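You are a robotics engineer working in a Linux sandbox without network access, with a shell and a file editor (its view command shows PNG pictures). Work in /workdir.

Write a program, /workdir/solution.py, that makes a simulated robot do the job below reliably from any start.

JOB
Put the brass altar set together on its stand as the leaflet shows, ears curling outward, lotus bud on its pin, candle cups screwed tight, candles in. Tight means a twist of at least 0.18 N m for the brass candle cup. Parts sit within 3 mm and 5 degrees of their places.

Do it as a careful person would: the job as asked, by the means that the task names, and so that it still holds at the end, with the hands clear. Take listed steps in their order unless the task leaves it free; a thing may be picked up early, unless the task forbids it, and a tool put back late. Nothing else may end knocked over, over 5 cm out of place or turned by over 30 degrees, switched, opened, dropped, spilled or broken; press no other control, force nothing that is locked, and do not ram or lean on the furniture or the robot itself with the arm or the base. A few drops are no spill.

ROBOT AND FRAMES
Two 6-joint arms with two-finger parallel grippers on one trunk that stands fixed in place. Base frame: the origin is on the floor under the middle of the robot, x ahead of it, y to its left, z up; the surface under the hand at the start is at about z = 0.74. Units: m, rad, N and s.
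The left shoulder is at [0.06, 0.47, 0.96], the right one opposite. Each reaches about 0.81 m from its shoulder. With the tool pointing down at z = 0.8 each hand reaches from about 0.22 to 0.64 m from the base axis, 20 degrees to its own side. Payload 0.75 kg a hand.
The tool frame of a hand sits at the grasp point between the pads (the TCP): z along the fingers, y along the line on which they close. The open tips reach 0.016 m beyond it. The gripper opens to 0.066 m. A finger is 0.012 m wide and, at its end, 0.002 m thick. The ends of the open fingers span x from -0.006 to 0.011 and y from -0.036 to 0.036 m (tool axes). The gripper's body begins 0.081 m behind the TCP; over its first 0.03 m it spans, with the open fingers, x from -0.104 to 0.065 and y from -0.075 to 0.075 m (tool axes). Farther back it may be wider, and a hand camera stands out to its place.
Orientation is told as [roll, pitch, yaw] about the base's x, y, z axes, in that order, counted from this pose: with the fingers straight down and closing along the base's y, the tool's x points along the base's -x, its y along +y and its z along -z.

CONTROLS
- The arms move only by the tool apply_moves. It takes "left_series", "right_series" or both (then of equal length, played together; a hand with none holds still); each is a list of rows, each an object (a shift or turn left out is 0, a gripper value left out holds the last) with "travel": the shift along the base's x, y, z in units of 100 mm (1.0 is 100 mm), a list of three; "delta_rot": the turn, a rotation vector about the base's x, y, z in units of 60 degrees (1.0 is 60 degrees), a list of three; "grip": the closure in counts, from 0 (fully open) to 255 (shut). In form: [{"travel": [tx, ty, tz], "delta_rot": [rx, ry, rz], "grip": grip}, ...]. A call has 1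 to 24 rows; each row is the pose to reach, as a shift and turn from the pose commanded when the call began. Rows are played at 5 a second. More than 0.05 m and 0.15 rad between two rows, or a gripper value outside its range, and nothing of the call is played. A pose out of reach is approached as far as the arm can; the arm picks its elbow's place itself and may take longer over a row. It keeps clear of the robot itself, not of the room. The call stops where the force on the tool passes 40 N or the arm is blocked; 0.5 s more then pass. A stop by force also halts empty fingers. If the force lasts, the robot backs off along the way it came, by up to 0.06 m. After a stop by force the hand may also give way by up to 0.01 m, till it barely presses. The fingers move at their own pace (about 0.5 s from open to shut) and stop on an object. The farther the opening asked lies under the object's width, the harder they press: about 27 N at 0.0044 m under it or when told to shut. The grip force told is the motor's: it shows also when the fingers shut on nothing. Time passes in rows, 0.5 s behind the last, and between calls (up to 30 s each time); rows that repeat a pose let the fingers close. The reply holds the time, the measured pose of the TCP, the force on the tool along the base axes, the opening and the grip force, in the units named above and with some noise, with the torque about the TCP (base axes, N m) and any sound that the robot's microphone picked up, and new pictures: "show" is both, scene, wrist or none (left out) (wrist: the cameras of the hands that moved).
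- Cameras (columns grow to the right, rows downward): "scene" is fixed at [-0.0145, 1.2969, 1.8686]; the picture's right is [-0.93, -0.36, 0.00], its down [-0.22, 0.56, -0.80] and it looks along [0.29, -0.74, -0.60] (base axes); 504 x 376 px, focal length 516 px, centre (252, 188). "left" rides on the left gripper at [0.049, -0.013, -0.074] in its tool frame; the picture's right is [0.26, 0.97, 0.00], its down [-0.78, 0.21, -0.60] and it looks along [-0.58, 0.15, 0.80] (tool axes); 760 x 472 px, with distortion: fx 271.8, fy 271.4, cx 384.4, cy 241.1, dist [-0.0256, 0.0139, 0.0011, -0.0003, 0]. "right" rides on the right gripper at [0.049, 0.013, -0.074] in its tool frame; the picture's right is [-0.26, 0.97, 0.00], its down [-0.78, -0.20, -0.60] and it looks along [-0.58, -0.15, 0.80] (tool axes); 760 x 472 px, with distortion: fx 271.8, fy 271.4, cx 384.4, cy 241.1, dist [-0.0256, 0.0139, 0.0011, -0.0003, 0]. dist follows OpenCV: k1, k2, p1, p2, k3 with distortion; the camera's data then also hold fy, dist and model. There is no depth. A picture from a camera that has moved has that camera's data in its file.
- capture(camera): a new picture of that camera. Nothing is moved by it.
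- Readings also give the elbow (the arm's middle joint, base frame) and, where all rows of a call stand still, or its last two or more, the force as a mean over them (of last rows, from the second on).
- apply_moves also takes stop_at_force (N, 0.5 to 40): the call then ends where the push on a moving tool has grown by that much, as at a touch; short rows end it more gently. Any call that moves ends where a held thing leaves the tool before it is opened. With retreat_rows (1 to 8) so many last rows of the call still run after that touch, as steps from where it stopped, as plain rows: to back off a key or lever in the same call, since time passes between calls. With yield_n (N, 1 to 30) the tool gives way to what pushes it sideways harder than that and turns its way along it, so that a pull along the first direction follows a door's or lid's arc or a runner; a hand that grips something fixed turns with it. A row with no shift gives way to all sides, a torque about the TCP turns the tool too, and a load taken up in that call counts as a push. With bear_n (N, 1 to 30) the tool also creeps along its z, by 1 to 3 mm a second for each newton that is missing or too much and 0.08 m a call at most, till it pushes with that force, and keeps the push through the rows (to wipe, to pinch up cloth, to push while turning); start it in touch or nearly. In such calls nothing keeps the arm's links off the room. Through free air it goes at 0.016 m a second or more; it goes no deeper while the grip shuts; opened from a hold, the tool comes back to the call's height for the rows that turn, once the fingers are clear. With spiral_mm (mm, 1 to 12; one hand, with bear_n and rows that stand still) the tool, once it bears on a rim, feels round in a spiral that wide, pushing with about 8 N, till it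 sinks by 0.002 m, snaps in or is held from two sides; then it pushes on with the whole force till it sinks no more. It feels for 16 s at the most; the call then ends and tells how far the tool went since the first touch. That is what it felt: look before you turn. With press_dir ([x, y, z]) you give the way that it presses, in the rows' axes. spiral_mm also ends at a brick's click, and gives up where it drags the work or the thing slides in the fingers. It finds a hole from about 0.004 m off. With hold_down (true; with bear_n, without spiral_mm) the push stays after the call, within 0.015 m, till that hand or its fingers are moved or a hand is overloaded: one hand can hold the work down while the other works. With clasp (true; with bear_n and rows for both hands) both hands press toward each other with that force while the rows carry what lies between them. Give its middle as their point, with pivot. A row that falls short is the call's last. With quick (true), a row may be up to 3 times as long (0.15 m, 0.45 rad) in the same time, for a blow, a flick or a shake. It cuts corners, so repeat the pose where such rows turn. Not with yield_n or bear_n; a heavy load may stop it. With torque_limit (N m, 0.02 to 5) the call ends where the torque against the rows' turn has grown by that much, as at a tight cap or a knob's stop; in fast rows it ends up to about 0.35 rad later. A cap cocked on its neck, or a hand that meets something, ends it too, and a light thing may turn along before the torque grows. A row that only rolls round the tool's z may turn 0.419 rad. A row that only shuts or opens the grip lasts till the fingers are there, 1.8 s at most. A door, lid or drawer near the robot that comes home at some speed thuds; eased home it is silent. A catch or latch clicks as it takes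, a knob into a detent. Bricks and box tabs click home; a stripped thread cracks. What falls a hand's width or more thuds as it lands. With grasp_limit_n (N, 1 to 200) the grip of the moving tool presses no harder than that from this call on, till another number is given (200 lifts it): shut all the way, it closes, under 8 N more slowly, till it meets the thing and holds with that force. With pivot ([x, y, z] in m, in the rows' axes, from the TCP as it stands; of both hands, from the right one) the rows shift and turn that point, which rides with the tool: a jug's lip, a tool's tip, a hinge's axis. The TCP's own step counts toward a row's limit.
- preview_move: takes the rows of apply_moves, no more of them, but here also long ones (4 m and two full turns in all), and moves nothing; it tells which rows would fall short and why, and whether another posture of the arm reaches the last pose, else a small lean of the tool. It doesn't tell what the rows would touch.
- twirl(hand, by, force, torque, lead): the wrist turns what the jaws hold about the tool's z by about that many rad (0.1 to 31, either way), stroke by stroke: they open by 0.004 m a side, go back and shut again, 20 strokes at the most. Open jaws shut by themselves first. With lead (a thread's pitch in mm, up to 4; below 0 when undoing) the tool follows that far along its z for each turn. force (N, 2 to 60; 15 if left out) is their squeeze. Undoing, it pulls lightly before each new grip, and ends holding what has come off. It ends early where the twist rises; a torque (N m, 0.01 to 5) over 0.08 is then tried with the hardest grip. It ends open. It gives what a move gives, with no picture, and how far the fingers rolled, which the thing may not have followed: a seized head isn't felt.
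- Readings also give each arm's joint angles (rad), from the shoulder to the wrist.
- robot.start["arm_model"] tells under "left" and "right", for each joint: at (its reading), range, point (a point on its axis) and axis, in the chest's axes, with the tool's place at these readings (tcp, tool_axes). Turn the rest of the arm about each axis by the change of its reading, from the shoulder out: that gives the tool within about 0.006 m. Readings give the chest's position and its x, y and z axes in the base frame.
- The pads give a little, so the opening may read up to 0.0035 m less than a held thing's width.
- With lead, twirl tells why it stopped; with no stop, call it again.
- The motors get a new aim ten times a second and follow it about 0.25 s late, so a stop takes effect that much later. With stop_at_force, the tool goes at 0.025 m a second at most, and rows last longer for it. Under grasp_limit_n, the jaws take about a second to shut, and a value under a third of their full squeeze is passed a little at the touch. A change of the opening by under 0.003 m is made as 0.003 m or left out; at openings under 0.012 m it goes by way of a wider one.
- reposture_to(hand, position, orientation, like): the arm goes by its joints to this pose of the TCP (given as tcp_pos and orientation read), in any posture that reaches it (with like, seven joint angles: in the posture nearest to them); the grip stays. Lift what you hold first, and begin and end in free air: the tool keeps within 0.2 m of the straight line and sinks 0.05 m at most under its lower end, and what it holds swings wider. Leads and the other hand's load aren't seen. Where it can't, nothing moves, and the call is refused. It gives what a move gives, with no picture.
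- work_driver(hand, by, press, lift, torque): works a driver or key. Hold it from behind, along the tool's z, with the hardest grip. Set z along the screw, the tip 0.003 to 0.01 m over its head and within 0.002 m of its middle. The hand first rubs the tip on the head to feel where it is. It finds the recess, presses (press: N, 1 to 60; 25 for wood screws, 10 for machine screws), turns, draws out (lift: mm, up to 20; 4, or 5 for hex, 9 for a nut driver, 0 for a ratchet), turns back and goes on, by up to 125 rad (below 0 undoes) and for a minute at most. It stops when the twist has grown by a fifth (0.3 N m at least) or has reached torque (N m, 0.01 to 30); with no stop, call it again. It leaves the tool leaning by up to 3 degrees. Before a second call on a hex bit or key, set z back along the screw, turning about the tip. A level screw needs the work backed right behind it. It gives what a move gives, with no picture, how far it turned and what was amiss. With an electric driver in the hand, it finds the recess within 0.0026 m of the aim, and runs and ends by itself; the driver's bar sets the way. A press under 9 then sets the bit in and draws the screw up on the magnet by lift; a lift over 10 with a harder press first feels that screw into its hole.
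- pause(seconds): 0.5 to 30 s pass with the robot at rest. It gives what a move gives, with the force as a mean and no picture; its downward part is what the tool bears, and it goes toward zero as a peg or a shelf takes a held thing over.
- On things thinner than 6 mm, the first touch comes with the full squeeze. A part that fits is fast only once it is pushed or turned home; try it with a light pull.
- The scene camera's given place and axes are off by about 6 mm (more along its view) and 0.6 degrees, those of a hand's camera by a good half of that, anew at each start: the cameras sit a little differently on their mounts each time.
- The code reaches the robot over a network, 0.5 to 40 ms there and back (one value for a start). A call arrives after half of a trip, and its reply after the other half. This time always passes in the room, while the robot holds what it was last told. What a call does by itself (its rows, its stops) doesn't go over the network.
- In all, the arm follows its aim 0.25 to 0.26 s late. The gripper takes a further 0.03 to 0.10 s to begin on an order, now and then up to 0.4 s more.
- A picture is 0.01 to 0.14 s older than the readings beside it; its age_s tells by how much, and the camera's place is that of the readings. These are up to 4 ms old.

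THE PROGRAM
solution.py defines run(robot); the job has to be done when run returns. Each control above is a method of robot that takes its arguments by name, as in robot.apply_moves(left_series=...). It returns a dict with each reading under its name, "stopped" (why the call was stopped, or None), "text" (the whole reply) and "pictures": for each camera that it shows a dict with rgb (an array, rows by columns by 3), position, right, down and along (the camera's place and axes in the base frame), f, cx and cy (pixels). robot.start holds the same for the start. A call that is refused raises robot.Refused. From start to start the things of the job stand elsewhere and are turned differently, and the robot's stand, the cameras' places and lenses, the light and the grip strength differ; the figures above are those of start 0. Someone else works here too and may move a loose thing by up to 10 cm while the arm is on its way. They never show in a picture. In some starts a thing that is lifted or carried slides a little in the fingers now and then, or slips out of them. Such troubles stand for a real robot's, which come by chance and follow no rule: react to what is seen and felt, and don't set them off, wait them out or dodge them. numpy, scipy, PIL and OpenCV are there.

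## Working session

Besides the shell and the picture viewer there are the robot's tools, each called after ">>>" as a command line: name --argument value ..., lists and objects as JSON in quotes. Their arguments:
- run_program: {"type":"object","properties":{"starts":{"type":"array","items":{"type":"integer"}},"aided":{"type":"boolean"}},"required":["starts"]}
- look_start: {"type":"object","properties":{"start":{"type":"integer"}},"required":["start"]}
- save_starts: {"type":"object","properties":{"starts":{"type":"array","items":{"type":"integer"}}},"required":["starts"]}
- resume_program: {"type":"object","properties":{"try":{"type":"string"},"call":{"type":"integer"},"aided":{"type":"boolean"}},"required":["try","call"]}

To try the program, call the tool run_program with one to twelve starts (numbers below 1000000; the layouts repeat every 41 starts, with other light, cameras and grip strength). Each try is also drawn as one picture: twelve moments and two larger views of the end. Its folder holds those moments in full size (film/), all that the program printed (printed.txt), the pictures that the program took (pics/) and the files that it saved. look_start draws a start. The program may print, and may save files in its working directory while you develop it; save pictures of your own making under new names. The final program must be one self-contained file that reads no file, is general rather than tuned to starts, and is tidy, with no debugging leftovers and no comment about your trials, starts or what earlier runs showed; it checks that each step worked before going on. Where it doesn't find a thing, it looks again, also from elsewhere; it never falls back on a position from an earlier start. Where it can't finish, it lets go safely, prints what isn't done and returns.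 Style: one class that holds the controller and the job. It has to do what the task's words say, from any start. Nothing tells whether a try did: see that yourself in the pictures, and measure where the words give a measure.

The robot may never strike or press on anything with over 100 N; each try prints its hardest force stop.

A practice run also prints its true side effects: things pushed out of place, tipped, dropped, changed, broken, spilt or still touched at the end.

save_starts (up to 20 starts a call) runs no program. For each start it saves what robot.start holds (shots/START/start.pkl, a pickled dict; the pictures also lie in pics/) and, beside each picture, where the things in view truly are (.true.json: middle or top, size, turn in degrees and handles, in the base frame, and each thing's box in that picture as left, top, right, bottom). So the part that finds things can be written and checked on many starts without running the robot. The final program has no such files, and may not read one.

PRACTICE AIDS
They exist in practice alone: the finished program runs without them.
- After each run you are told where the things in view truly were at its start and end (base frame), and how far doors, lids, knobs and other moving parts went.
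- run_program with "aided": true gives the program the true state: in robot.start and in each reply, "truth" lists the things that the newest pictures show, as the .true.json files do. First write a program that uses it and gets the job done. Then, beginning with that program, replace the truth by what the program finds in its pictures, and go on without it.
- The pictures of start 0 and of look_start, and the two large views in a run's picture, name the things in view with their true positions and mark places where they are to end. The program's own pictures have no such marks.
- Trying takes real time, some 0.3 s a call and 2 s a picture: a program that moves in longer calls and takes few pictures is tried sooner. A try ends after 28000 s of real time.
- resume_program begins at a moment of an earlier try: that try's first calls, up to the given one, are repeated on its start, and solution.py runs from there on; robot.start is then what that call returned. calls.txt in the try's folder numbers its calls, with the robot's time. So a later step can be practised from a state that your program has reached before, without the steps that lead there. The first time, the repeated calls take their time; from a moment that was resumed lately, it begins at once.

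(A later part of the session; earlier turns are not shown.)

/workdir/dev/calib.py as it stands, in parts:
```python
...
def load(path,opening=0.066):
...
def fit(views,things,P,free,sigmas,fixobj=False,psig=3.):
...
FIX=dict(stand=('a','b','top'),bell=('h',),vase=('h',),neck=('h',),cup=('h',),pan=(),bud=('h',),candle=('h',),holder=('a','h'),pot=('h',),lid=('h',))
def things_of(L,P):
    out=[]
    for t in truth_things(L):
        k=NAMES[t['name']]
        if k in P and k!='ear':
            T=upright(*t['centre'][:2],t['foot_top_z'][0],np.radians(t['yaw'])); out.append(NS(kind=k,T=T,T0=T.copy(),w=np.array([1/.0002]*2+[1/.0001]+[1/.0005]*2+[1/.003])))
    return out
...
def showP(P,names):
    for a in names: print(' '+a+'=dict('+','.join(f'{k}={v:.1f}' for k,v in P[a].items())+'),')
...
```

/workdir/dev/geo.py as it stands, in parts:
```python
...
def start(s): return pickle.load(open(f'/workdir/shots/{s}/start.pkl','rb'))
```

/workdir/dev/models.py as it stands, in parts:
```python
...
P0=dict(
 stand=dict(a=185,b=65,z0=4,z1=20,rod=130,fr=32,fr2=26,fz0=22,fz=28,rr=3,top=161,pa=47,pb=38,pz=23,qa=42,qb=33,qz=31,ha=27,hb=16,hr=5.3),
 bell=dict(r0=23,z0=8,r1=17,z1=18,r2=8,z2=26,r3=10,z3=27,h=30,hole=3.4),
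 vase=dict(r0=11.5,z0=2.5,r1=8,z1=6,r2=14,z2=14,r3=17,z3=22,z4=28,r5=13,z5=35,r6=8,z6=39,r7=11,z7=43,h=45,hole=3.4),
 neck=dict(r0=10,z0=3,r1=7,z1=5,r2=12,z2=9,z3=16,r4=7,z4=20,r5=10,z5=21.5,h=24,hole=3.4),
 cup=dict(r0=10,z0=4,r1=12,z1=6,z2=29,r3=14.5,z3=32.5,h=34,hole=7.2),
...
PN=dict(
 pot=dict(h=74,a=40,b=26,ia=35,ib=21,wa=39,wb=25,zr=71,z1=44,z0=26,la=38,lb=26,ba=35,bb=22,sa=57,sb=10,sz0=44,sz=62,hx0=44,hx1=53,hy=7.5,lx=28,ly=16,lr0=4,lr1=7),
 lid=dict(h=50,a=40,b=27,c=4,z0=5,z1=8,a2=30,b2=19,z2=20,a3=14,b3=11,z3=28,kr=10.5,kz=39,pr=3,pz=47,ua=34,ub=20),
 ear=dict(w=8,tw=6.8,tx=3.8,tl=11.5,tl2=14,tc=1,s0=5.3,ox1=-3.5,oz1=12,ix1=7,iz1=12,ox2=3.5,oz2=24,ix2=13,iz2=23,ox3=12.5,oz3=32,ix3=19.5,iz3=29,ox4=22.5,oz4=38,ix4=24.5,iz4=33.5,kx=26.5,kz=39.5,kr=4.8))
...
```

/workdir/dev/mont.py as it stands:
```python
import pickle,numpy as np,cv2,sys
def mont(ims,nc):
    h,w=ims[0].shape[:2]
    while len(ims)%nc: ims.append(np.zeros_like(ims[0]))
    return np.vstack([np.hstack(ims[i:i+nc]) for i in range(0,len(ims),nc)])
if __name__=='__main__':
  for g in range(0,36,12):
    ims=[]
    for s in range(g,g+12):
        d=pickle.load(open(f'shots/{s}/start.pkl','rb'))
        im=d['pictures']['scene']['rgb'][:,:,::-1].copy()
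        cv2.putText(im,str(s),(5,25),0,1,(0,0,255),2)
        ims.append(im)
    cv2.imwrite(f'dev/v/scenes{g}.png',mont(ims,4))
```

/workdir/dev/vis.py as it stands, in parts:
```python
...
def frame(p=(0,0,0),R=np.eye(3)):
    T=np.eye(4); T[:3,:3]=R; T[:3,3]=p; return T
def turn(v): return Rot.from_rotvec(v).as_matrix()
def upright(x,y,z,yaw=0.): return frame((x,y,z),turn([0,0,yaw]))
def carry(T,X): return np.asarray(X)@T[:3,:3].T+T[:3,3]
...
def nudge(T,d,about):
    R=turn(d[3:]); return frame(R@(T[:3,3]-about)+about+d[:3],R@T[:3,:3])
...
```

View /workdir/dev/v/a.png

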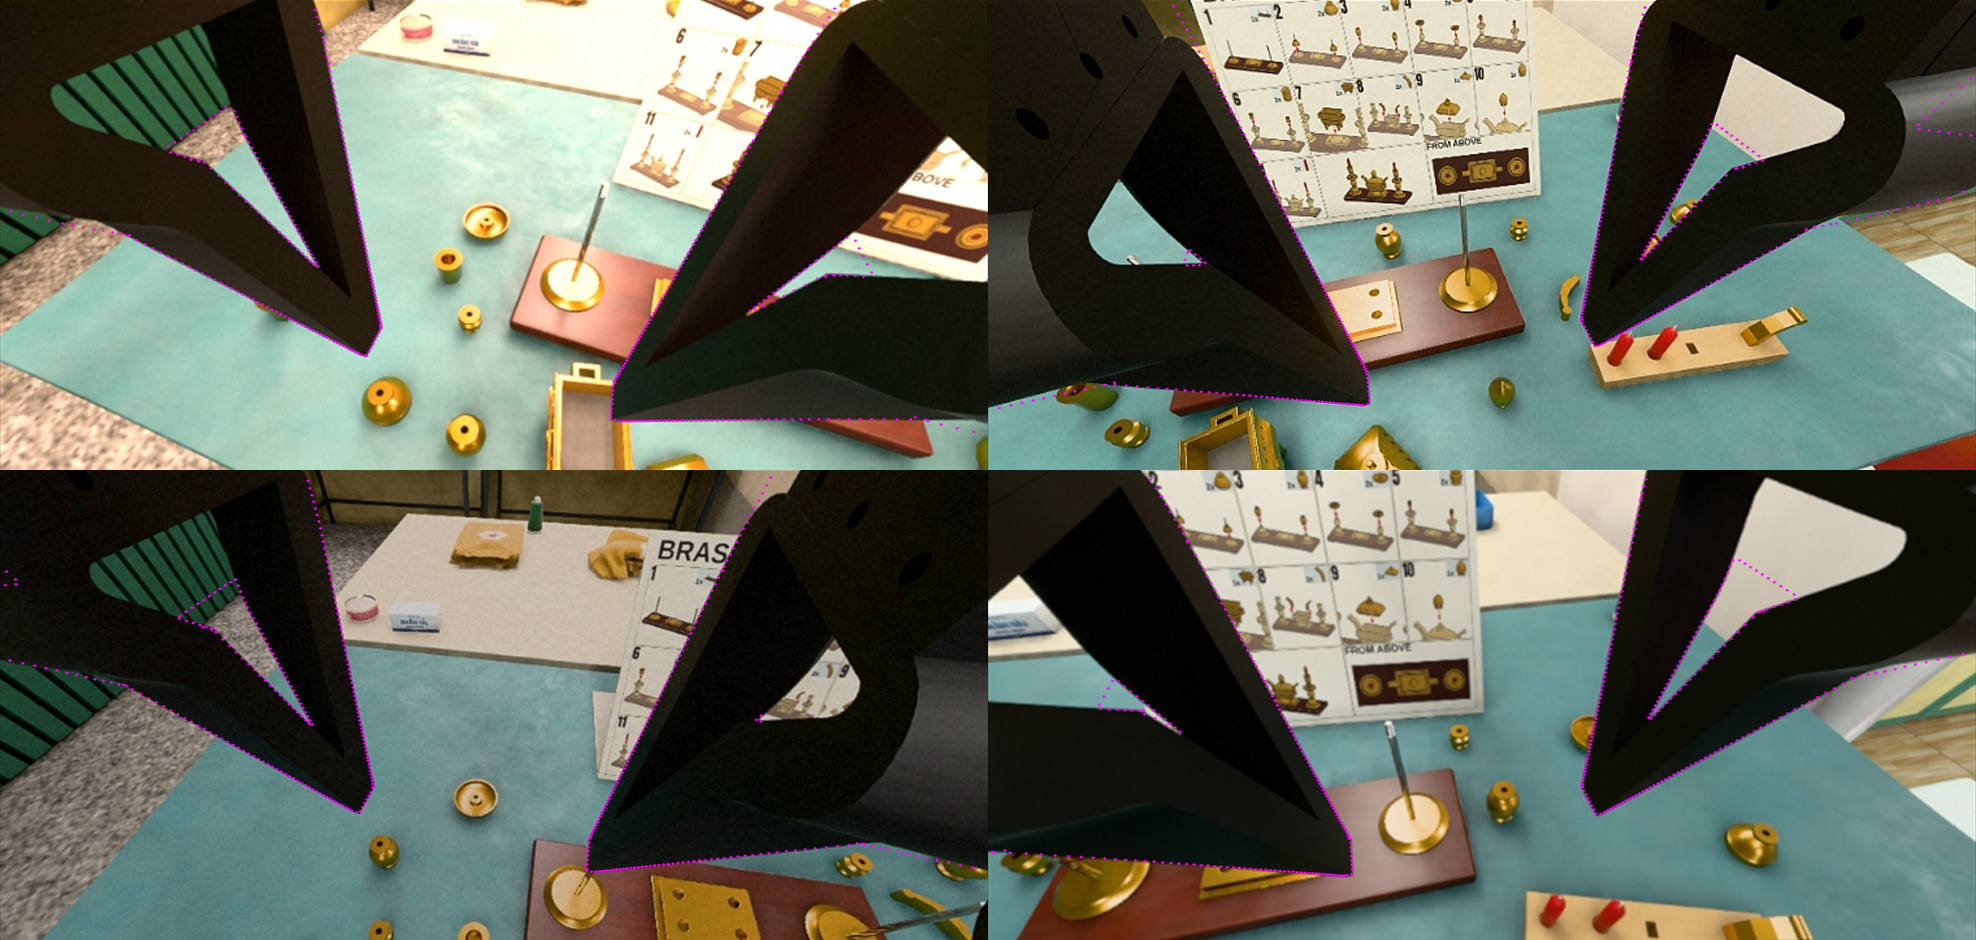

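```bash
cd /workdir/dev; cat > t8.py <<'E'
from calib import *
from scipy.optimize import least_squares
np.set_printoptions(suppress=True,linewidth=170)
AM=pickle.load(open('../shots/0/start.pkl','rb'))['arm_model']
J=[0,1,3,4,5,6]
def fk(h,q):
    m=AM[h]; T=frame((0,0,.96)); pts=[];axs=[]
    for i,j in enumerate(J):
        p=np.array(m['point'][j]); a=np.array(m['axis'][j]);a/=np.linalg.norm(a); pts.append(carry(T,p)); axs.append(T[:3,:3]@a)
        R=turn(a*(q[i]-m['at'][j])); T=T@frame(p-R@p,R)
    return T@frame(m['tcp'],Rot.from_matrix(np.array(m['tool_axes']).T).as_matrix()),np.array(pts),np.array(axs)
def gtor(h,q):
    T,p,a=fk(h,q); c=[(p[1]+p[2])/2,p[3],carry(T,[-0.01,0,-.11])]; ms=[.8,.9,.8]; dep=[1,2,5]
    return np.array([sum(m*9.81*np.cross(x-p[i],[0,0,-1])@a[i] for x,m,d in zip(c,ms,dep) if d>=i) for i in range(6)])
def pred(v,x,mode):
    h=v.h; dq=x[:6]+(x[12:18]*v.g if 'k' in mode else 0)+(x[18:24]*np.tanh(v.g/0.03) if 'b' in mode else 0)
    Tt=fk(h,v.qq+dq)[0]@inv(v.F)@v.tool
    if 'o' in mode: Tt=nudge(Tt,x[24:30],np.array([.06,.47 if h=='left' else -.47,.96]))
    return Tt@inv(v.tool)@v.T0@frame(x[6:9],turn(x[9:12]))
def armfit(vs,mode):
    for v in vs: v.qq=np.array(v.st[v.h+'_joint angles'])[J]; v.g=gtor(v.h,v.qq); v.F=fk(v.h,v.qq)[0]
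    def res(x,full=False):
        out=[]
        for v in vs:
            C=pred(v,x,mode); out.append(np.r_[(v.T[:3,3]-C[:3,3])*1000,np.degrees(Rot.from_matrix(v.T[:3,:3]@C[:3,:3].T).as_rotvec())*3])
        if full: return np.array(out)/[1,1,1,3,3,3]
        return np.r_[np.ravel(out),x[:6]/.1,x[6:9]/.004,x[9:12]/.006,x[12:24]/.05,x[24:]/.02]
    x=least_squares(res,np.zeros(30),loss='cauchy').x; r=res(x,True)
    print(vs[0].h,mode,'dq',np.degrees(x[:6]).round(2),'cam',(x[6:9]*1000).round(1),np.degrees(x[9:12]).round(2),'k',np.degrees(x[12:18]).round(2),'b',np.degrees(x[18:24]).round(2),'base',(x[24:27]*1000).round(1),np.degrees(x[27:]).round(2),'\n   rms',r.std(0).round(2),'med',np.median(abs(r),0).round(2))
    return x,r
if __name__=='__main__':
    L=pickle.load(open('../runs/005_start0/log.pkl','rb'))
    views,things,Pc=pickle.load(open('cal0.pkl','rb'))
    P={k:dict(v) for k,v in P0.items()}; P['stand']=Pc['stand']; P['stand'].update(rr=3,z0=6,z1=22,fz0=25,fz=32,fr=35,qz=36,pz=26); P['holder']=Pc['holder']; P.update(PN); P['candle'].update(z1=55,z2=60)
    things=things_of(L,P)
    w=np.array([1/.003]*2+[1/.0001]+[1/.0005]*2+[1/.03])
    T=upright(.5155,-.3045,.748,np.radians(-155))@frame(R=turn([np.pi/2,0,0])); things.append(NS(kind='ear',T=T,T0=T.copy(),w=w))
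    T=upright(.391,-.379,.759,np.radians(-97))@frame([.068,0,0],turn([0,.05,0])); things.append(NS(kind='ear',T=T,T0=T.copy(),w=np.array([1/.002]*3+[1/.05]*3)))
    FIX['stand']+=('rr',); FIX['pan']=('r0','h'); FIX['ear']=('w',)
    for rep in range(3):
        for h in('left','right'):
            x,r=armfit([v for v in views if v.h==h and v.q[0]/v.q[1]>0.5],'o')
            vs=[v for v in views if v.h==h]
            for v in vs: v.qq=np.array(v.st[v.h+'_joint angles'])[J]; v.g=gtor(v.h,v.qq); v.F=fk(v.h,v.qq)[0]; v.T=pred(v,x,'o')
        fit(views,things,P,[],[4,3]); fit(views,things,P,list(P),[2.5,2,2,1.5,1.5,1,1,1],psig=2)
    showP(P,P)
    for h in('left','right'):
        vs=[v for v in views if v.h==h and v.q[0]/v.q[1]>0.45]
        for mode in('','o','ok','okb'): x,r=armfit(vs,mode)
        for v,e in zip(vs,r): print('  ',v.i,v.q.round(),e.round(1)) if abs(e[:3]).max()>1.5 else 0
    pickle.dump((views,things,P),open('cal1.pkl','wb'))
E
time python3 t8.py
```

```text
left o dq [-1.93  0.22  0.52  3.52  1.15  3.4 ] cam [-4.  -5.3  8.6] [ 0.03 -0.02 -0.01] k [ 0. -0.  0.  0.  0. -0.] b [ 0.  0.  0.  0. -0.  0.] base [2.8 2.6 4.5] [-1.16 -0.13  0.07] 
   rms [2.34 2.53 1.94 0.8  1.18 1.03] med [0.66 0.66 0.78 0.29 0.32 0.22]
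right o dq [-0.   -0.13 -0.19 -0.31 -2.51  0.53] cam [ 0.7 -0.2 -2.6] [0.11 0.09 0.06] k [ 0.  0. -0.  0.  0. -0.] b [ 0.  0.  0.  0.  0. -0.] base [-10.5   1.2  -1.4] [-0.07  0.02 -0.  ] 
   rms [3.24 2.42 3.08 0.34 0.7  0.44] med [0.63 1.08 0.73 0.17 0.34 0.11]
4 0.393; 3 0.484; 
2.5 0.601; 2 0.637; 2 0.64; 1.5 0.65; 1.5 0.654; 1 0.637; 1 0.636; 1 0.635; 
left o dq [-1.04  0.49 -0.07  3.5   1.3   4.57] cam [-1.8  2.4  3.2] [ 0.05 -0.07 -0.05] k [ 0. -0.  0. -0.  0.  0.] b [-0.  0. -0. -0. -0.  0.] base [ 6.1  4.8 -0.6] [-0.58 -0.17  0.04] 
   rms [0.94 1.01 0.52 0.14 0.17 0.4 ] med [0.24 0.41 0.43 0.05 0.14 0.09]
right o dq [-0.16 -0.31 -0.16 -0.39 -2.24  0.43] cam [ 2.2  0.4 -3.3] [0.05 0.19 0.11] k [ 0.  0. -0. -0. -0.  0.] b [-0.  0.  0. -0. -0.  0.] base [-9.   0.9 -1.7] [-0.05  0.21 -0.01] 
   rms [0.67 0.51 0.49 0.13 0.22 0.08] med [0.21 0.21 0.38 0.06 0.1  0.05]
4 0.469; 3 0.571; 
2.5 0.63; 2 0.653; 2 0.659; 1.5 0.663; 1.5 0.664; 1 0.644; 1 0.64; 1 0.646; 
left o dq [-1.07  0.24  0.05  3.47  1.27  4.59] cam [-1.3  1.8  3.8] [ 0.06 -0.11 -0.08] k [-0. -0.  0.  0. -0. -0.] b [-0.  0. -0.  0. -0. -0.] base [5.9 3.9 0.1] [-0.47 -0.07  0.04] 
   rms [0.96 0.89 0.6  0.16 0.17 0.37] med [0.26 0.33 0.49 0.07 0.12 0.07]
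right o dq [-0.12 -0.27 -0.14 -0.4  -2.25  0.46] cam [ 1.9  0.4 -3.3] [0.05 0.19 0.11] k [ 0.  0. -0. -0.  0.  0.] b [-0.  0.  0.  0.  0. -0.] base [-8.9  0.9 -1.3] [-0.05  0.21 -0.  ] 
   rms [0.65 0.48 0.56 0.13 0.22 0.08] med [0.22 0.19 0.36 0.07 0.07 0.06]
4 0.475; 3 0.577; 
2.5 0.631; 2 0.658; 2 0.66; 1.5 0.662; 1.5 0.663; 1 0.646; 1 0.641; 1 0.646; 
 stand=dict(a=185.0,b=64.9,z0=8.4,z1=24.4,rod=135.3,fr=34.0,fr2=26.3,fz0=29.6,fz=36.0,rr=2.9,top=161.0,pa=51.0,pb=38.1,pz=28.4,qa=46.1,qb=32.1,qz=38.6,ha=28.1,hb=16.1,hr=5.7),
 bell=dict(r0=22.6,z0=9.0,r1=16.6,z1=17.7,r2=8.1,z2=26.1,r3=11.0,z3=26.6,h=30.0,hole=3.2),
 vase=dict(r0=11.5,z0=2.8,r1=9.2,z1=5.3,r2=14.5,z2=15.0,r3=16.2,z3=22.1,z4=28.7,r5=13.7,z5=33.4,r6=7.2,z6=38.3,r7=10.9,z7=44.9,h=45.0,hole=3.3),
 neck=dict(r0=10.0,z0=1.8,r1=7.1,z1=5.2,r2=11.7,z2=7.8,z3=15.5,r4=7.2,z4=19.0,r5=10.4,z5=21.0,h=24.0,hole=3.0),
 cup=dict(r0=10.2,z0=0.1,r1=11.6,z1=1.3,z2=32.7,r3=15.6,z3=33.9,h=34.0,hole=8.0),
 pan=dict(r0=10.0,r1=28.8,z1=7.4,z2=14.6,ri=26.7,zf=8.0,rh=9.3,h=15.0,hole=3.1),
 bud=dict(r0=10.4,z0=0.2,r1=7.5,z1=3.4,r2=12.0,z2=8.2,r3=12.9,z3=16.3,r4=11.1,z4=24.6,r5=5.5,z5=31.9,h=37.0),
 candle=dict(r=6.5,z1=57.4,r2=3.0,z2=63.0,h=63.0),
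 holder=dict(a=100.0,b=22.0,h=20.0,s0=12.4,s1=67.4,sa=4.1,sb=6.7,c0=-38.0,c1=-82.0),
 pot=dict(h=74.0,a=40.0,b=26.0,ia=36.1,ib=22.4,wa=40.0,wb=26.0,zr=74.1,z1=48.7,z0=25.8,la=40.3,lb=28.3,ba=37.0,bb=19.7,sa=57.1,sb=10.6,sz0=44.9,sz=61.8,hx0=44.0,hx1=52.9,hy=6.6,lx=28.1,ly=15.8,lr0=3.6,lr1=7.3),
 lid=dict(h=50.0,a=39.3,b=27.1,c=4.8,z0=6.5,z1=10.1,a2=33.1,b2=20.4,z2=20.2,a3=11.1,b3=11.3,z3=30.4,kr=10.7,kz=39.4,pr=3.0,pz=47.7,ua=34.4,ub=20.0),
 ear=dict(w=8.0,tw=6.2,tx=3.8,tl=11.7,tl2=14.5,tc=1.3,s0=5.3,ox1=-3.6,oz1=12.2,ix1=7.4,iz1=12.1,ox2=2.9,oz2=24.4,ix2=12.6,iz2=23.8,ox3=12.0,oz3=32.9,ix3=18.7,iz3=29.5,ox4=22.0,oz4=38.9,ix4=23.8,iz4=34.3,kx=25.9,kz=38.4,kr=4.8),
left  dq [-1.66  0.21 -0.65  3.47  1.33  4.34] cam [0.6 1.8 4.1] [ 0.66 -0.43 -0.18] k [0. 0. 0. 0. 0. 0.] b [0. 0. 0. 0. 0. 0.] base [0. 0. 0.] [0. 0. 0.] 
   rms [1.34 1.33 0.63 0.22 0.26 0.39] med [0.69 0.56 0.57 0.12 0.13 0.12]
left o dq [-1.12  0.39  0.    3.47  1.27  4.56] cam [-1.7  1.9  3.9] [ 0.11 -0.14 -0.1 ] k [-0.  0.  0.  0. -0. -0.] b [-0. -0.  0. -0.  0.  0.] base [5.5 4.2 0.2] [-0.52 -0.15  0.04] 
   rms [0.93 1.01 0.55 0.23 0.21 0.39] med [0.27 0.3  0.4  0.07 0.09 0.08]
left ok dq [-1.13 -0.23  0.32  3.53  1.62  4.53] cam [-2.   2.6  3.6] [ 0.04 -0.13 -0.09] k [ 0.    0.05 -0.12  4.54 -0.18  0.01] b [-0. -0.  0.  0.  0.  0.] base [ 5.5  4.4 -1.8] [-0.44 -0.11  0.04] 
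   rms [0.94 1.05 0.56 0.2  0.17 0.26] med [0.27 0.27 0.42 0.12 0.09 0.08]
left okb dq [-1.17 -0.11  0.24  3.57  1.63  4.5 ] cam [-2.4  2.5  3.6] [ 0.02 -0.16 -0.11] k [-0.    0.05 -0.12 -0.2  -0.15  0.03] b [-0.   -0.03  0.06  0.78 -0.    1.03] base [ 5.4  4.5 -1.6] [-0.45 -0.15  0.05] 
   rms [0.96 1.16 0.55 0.17 0.15 0.22] med [0.26 0.24 0.4  0.13 0.1  0.08]
   6 [243. 499.] [ 1.3  3.4 -0.1 -0.2  0.4  0.4]
   11 [385. 722.] [ 1.7  1.2  0.7  0.1 -0.   0.1]
   14 [1040. 1583.] [-3.1 -2.9 -0.2  0.3 -0.3 -0.4]
right  dq [ 0.56 -1.08  1.53 -0.17 -2.72  0.85] cam [ 1.7 -1.2 -2.5] [-0.2  -0.02 -0.02] k [0. 0. 0. 0. 0. 0.] b [0. 0. 0. 0. 0. 0.] base [0. 0. 0.] [0. 0. 0.] 
   rms [1.12 2.33 1.55 0.17 0.27 0.13] med [0.44 1.55 0.77 0.09 0.18 0.11]
right o dq [-0.14 -0.27 -0.15 -0.39 -2.25  0.43] cam [ 2.1  0.4 -3.3] [0.04 0.19 0.11] k [ 0.  0.  0. -0.  0.  0.] b [-0. -0. -0. -0. -0.  0.] base [-8.8  0.8 -1.3] [-0.04  0.22 -0.01] 
   rms [0.66 0.47 0.49 0.13 0.21 0.08] med [0.25 0.14 0.35 0.08 0.09 0.06]
right ok dq [-0.09 -0.77 -0.08 -0.45 -2.2   0.5 ] cam [ 1.6  0.6 -3.8] [0.21 0.14 0.08] k [ 0.    0.03 -0.01 -0.47 -0.27  0.03] b [-0.  0.  0. -0.  0.  0.] base [-8.5  1.1 -2.7] [-0.06  0.31 -0.  ] 
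   rms [0.62 0.46 0.48 0.12 0.2  0.08] med [0.18 0.12 0.33 0.08 0.08 0.05]
right okb dq [-0.09 -0.64 -0.06 -0.44 -1.74  0.49] cam [ 1.6  0.6 -3.8] [0.2  0.13 0.08] k [ 0.    0.04 -0.01 -0.37 -0.26  0.02] b [-0.   -0.16 -0.01 -0.02 -0.46  0.54] base [-8.5  1.1 -2.8] [-0.06  0.31 -0.  ] 
   rms [0.62 0.46 0.48 0.12 0.2  0.08] med [0.18 0.13 0.32 0.07 0.08 0.05]
   35 [ 893. 1375.] [ 2.8 -1.7 -0.3  0.3  0.6 -0. ]
real	1m13.837s
user	1m38.147s
sys	0m1.179s
```

```bash
cd /workdir && ls -la . dev runs && wc -l dev/*.py && cat dev/base1.py && cat solution.py | tail -60
```

```text
.:
total 36
drwxr-xr-x  7 agent agent 4096 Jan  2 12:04 .
drwxr-xr-x 22 root  root  4096 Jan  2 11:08 ..
drwxr-xr-x  3 agent agent 4096 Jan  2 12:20 dev
drwxr-xr-x  2 agent agent 4096 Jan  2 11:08 pics
drwxr-xr-x  5 agent agent 4096 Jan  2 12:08 runs
drwxr-xr-x 42 agent agent 4096 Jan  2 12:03 shots
-rw-r--r--  1 agent agent 4399 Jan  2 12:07 solution.py
drwxr-xr-x  3 agent agent 4096 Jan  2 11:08 start0

dev:
total 560924
drwxr-xr-x 3 agent agent      4096 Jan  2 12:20 .
drwxr-xr-x 7 agent agent      4096 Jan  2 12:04 ..
-rw-r--r-- 1 agent agent      1708 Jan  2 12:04 base0.py
-rw-r--r-- 1 agent agent      2175 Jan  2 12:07 base1.py
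-rw-r--r-- 1 agent agent 287128428 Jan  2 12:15 cal0.pkl
-rw-r--r-- 1 agent agent 287148183 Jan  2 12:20 cal1.pkl
-rw-r--r-- 1 agent agent      5681 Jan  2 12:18 calib.py
-rw-r--r-- 1 agent agent      1131 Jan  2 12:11 crop.py
-rw-r--r-- 1 agent agent       794 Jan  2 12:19 fing.pkl
-rw-r--r-- 1 agent agent       833 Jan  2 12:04 geo.py
-rw-r--r-- 1 agent agent      6385 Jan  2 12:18 models.py
-rw-r--r-- 1 agent agent       546 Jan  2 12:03 mont.py
-rw-r--r-- 1 agent agent       478 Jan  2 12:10 show.py
-rw-r--r-- 1 agent agent       415 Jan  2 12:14 t1.py
-rw-r--r-- 1 agent agent      2058 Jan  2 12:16 t2.py
-rw-r--r-- 1 agent agent       424 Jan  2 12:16 t3.py
-rw-r--r-- 1 agent agent      1297 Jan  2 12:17 t4.py
-rw-r--r-- 1 agent agent       764 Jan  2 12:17 t5.py
-rw-r--r-- 1 agent agent       924 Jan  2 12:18 t6.py
-rw-r--r-- 1 agent agent      1475 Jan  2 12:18 t7.py
-rw-r--r-- 1 agent agent      3498 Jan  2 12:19 t8.py
drwxr-xr-x 2 agent agent      4096 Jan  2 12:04 v
-rw-r--r-- 1 agent agent      7719 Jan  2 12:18 vis.py

runs:
total 20
drwxr-xr-x 5 agent agent 4096 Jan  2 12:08 .
drwxr-xr-x 7 agent agent 4096 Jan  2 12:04 ..
drwxr-xr-x 3 agent agent 4096 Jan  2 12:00 002_start1
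drwxr-xr-x 4 agent agent 4096 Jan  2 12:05 004_start0
drwxr-xr-x 4 agent agent 4096 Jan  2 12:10 005_start0
   33 dev/base0.py
   39 dev/base1.py
   97 dev/calib.py
   19 dev/crop.py
   17 dev/geo.py
   71 dev/models.py
   14 dev/mont.py
   12 dev/show.py
    7 dev/t1.py
   31 dev/t2.py
    8 dev/t3.py
   15 dev/t4.py
   14 dev/t5.py
   12 dev/t6.py
   24 dev/t7.py
   51 dev/t8.py
  119 dev/vis.py
  583 total
import numpy as np, cv2, pickle
from scipy.spatial.transform import Rotation as Rot
R0=np.diag([-1.,1,-1])
def rpy(r,p,y): return Rot.from_euler('xyz',[r,p,y]).as_matrix()@R0
def D(r,p,y): return rpy(*np.radians([r,p,y]))
SH={'left':np.array([.06,.47,.96]),'right':np.array([.06,-.47,.96])}
def az(h,p): return np.degrees(np.arctan2(p[1]-SH[h][1],p[0]-SH[h][0]))
def reach(h,p,R): return np.linalg.norm(np.array(p)-0.1997*R[:,2]-SH[h])
class B:
    def __init__(s,robot):
        s.r=robot; s.st=robot.start; s.log=[]; s.v=True
        s.cmd={h:s.pose(h) for h in('left','right')}
    def pose(s,h):
        return np.array(s.st[h+'_tcp_pos']),rpy(*s.st[h+'_orientation'])
    def go(s,h,p,R=None,grip=None,step=0.04,rstep=0.13,hold=0,**kw):
        p0,Ra=s.cmd[h]; p=np.array(p,float)
        if R is None: R=Ra
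        if reach(h,p,R)>0.6: print('TOO FAR',p,reach(h,p,R)); return None
        rv=Rot.from_matrix(R@Ra.T).as_rotvec(); dp=p-p0
        n=max(1,int(np.ceil(max(np.linalg.norm(dp)/step,np.linalg.norm(rv)/rstep))))
        k=0
        while k<n:
            m=min(24-hold,n-k)
            rows=[dict(travel=list(dp*i/n*10),delta_rot=list(rv*i/n/(np.pi/3))) for i in list(range(1,m+1))+[m]*hold]
            if grip is not None:
                for r in rows: r['grip']=grip
            s.st=s.r.apply_moves(**{h+'_series':rows},**kw); k+=m
            if s.st['stopped']: print('STOP',s.st['stopped']); break
        s.cmd[h]=(p,R)
        if s.st['stopped'] or 'out of reach' in s.st['text']: 
            print([l for l in s.st['text'].split('\n') if 'reach' in l]); s.cmd[h]=s.pose(h)
        pm,Rm=s.pose(h)
        if s.v: print(h,'t',s.st['t'],'cmd',p.round(4),'err',((pm-p)*1000).round(1),np.degrees(Rot.from_matrix(Rm@R.T).as_rotvec()).round(1),'F',s.st[h+'_contact_force'],s.st[h+'_torque'],s.st[h+'_opening'],s.st[h+'_finger_force'])
        return s.st
    def pic(s,c,tag=''):
        o=s.r.capture(camera=c)
        s.log.append(dict(tag=tag,cam=c,pic=o['pictures'][c],truth=o.get('truth'),cmd=dict(s.cmd),last={k:v for k,v in s.st.items() if k not in('pictures','truth')}))
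        return o
    def save(s): pickle.dump(s.log,open('log.pkl','wb'))
        n=max(1,int(np.ceil(max(np.linalg.norm(dp)/step,np.linalg.norm(rv)/rstep))))
        k=0
        while k<n:
            m=min(24-hold,n-k)
            rows=[dict(travel=list(dp*i/n*10),delta_rot=list(rv*i/n/(np.pi/3))) for i in list(range(1,m+1))+[m]*hold]
            if grip is not None:
                for r in rows: r['grip']=grip
            s.st=s.r.apply_moves(**{h+'_series':rows},**kw); k+=m
            if s.st['stopped']: print('STOP',s.st['stopped']); break
        s.cmd[h]=(p,R)
        if s.st['stopped'] or 'out of reach' in s.st['text']: 
            print([l for l in s.st['text'].split('\n') if 'reach' in l]); s.cmd[h]=s.pose(h)
        pm,Rm=s.pose(h)
        if s.v: print(h,'t',s.st['t'],'cmd',p.round(4),'err',((pm-p)*1000).round(1),np.degrees(Rot.from_matrix(Rm@R.T).as_rotvec()).round(1),'F',s.st[h+'_contact_force'],s.st[h+'_torque'],s.st[h+'_opening'],s.st[h+'_finger_force'])
        return s.st
    def pic(s,c,tag=''):
        o=s.r.capture(camera=c)
        s.log.append(dict(tag=tag,cam=c,pic=o['pictures'][c],truth=o.get('truth'),cmd=dict(s.cmd),last={k:v for k,v in s.st.items() if k not in('pictures','truth')}))
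        return o
    def save(s): pickle.dump(s.log,open('log.pkl','wb'))
def run(robot):
    b=B(robot); b.v=False
    b.go('right',[0.3,-0.4,1.05],D(0,0,0))
    def look(h,name,c,top,ths,psi=None):
        c=np.array(c+[top])
        ps=az(h,c) if psi is None else psi
        u=np.array([np.cos(np.radians(ps)),np.sin(np.radians(ps)),0])
        for th,back,up in ths:
            R=D(0,-th,ps); p=c-u*back+[0,0,up]
            q=b.cmd[h][0].copy()
            if np.linalg.norm((q-p)[:2])>0.06:
                q[2]=max(q[2],0.93); b.go(h,q)
                b.go(h,[p[0],p[1],max(0.93,p[2])],R)
            if b.go(h,p,R,hold=2): b.pic(h,name)
    side=[(0,-0.02,0.03),(25,0.0,0.03),(45,0.0,0.045)]
    look('left','cup',[0.401,0.386],0.774,side)
    look('left','bell',[0.353,0.228],0.77,side)
    look('left','pan',[0.6,0.219],0.755,[(15,0.0,0.03),(30,0.0,0.03),(45,0.0,0.05)],-10)
    look('left','neck',[0.459,0.185],0.764,side)
    look('left','pot',[0.374,0.052],0.814,[(0,-0.03,0.05),(25,0.0,0.04),(45,0.0,0.05)])
    look('left','stand',[0.53,0.085],0.90,[(10,0.03,0.04),(25,0.02,0.03),(45,0.0,0.03),(45,0.05,0.03)])
    b.go('left',[0.35,0.2,1.0],D(0,0,-45))
    b.go('left',[0.3,0.4,1.05],D(0,0,0))
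    look('right','bell',[0.587,-0.522],0.77,side)
    look('right','ear_s',[0.382,-0.46],0.804,side)
    look('right','candle',[0.4,-0.32],0.807,side)
    look('right','ear_l',[0.498,-0.296],0.756,side)
    look('right','bud',[0.402,-0.176],0.777,[(0,-0.02,0.03),(20,0.0,0.04)],60)
    look('right','lid',[0.359,-0.05],0.79,side)
    look('right','pot',[0.374,0.052],0.814,[(15,0,0.05),(30,0.0,0.04),(45,0.0,0.05)])
    look('right','plate',[0.53,-0.04],0.9,[(10,0.06,0.03),(25,0.0,0.03),(25,0.06,-0.04)],30)
    look('right','vase',[0.646,-0.092],0.785,[(35,0.0,0.16)],30)
    look('right','stand',[0.53,-0.165],0.90,[(0,0.03,0.04),(25,0.02,0.03),(45,0.0,0.03),(45,0.05,0.03)])
    b.go('right',[0.33,-0.2,1.02],D(0,-40,90))
    b.go('left',[0.33,0.05,1.02],D(0,0,0)); b.pic('right','grip')
    b.go('left',[0.33,0.0,1.0],D(0,0,-90)); b.pic('right','grip')
    b.go('left',[0.33,0.02,1.0],D(0,0,-45),grip=255); b.pic('right','grip'); b.pic('left','shut')
    b.go('left',[0.33,0.02,1.0],D(0,0,45),grip=128); b.pic('right','grip'); b.pic('left','half')
    b.pic('scene')
    b.save()
```

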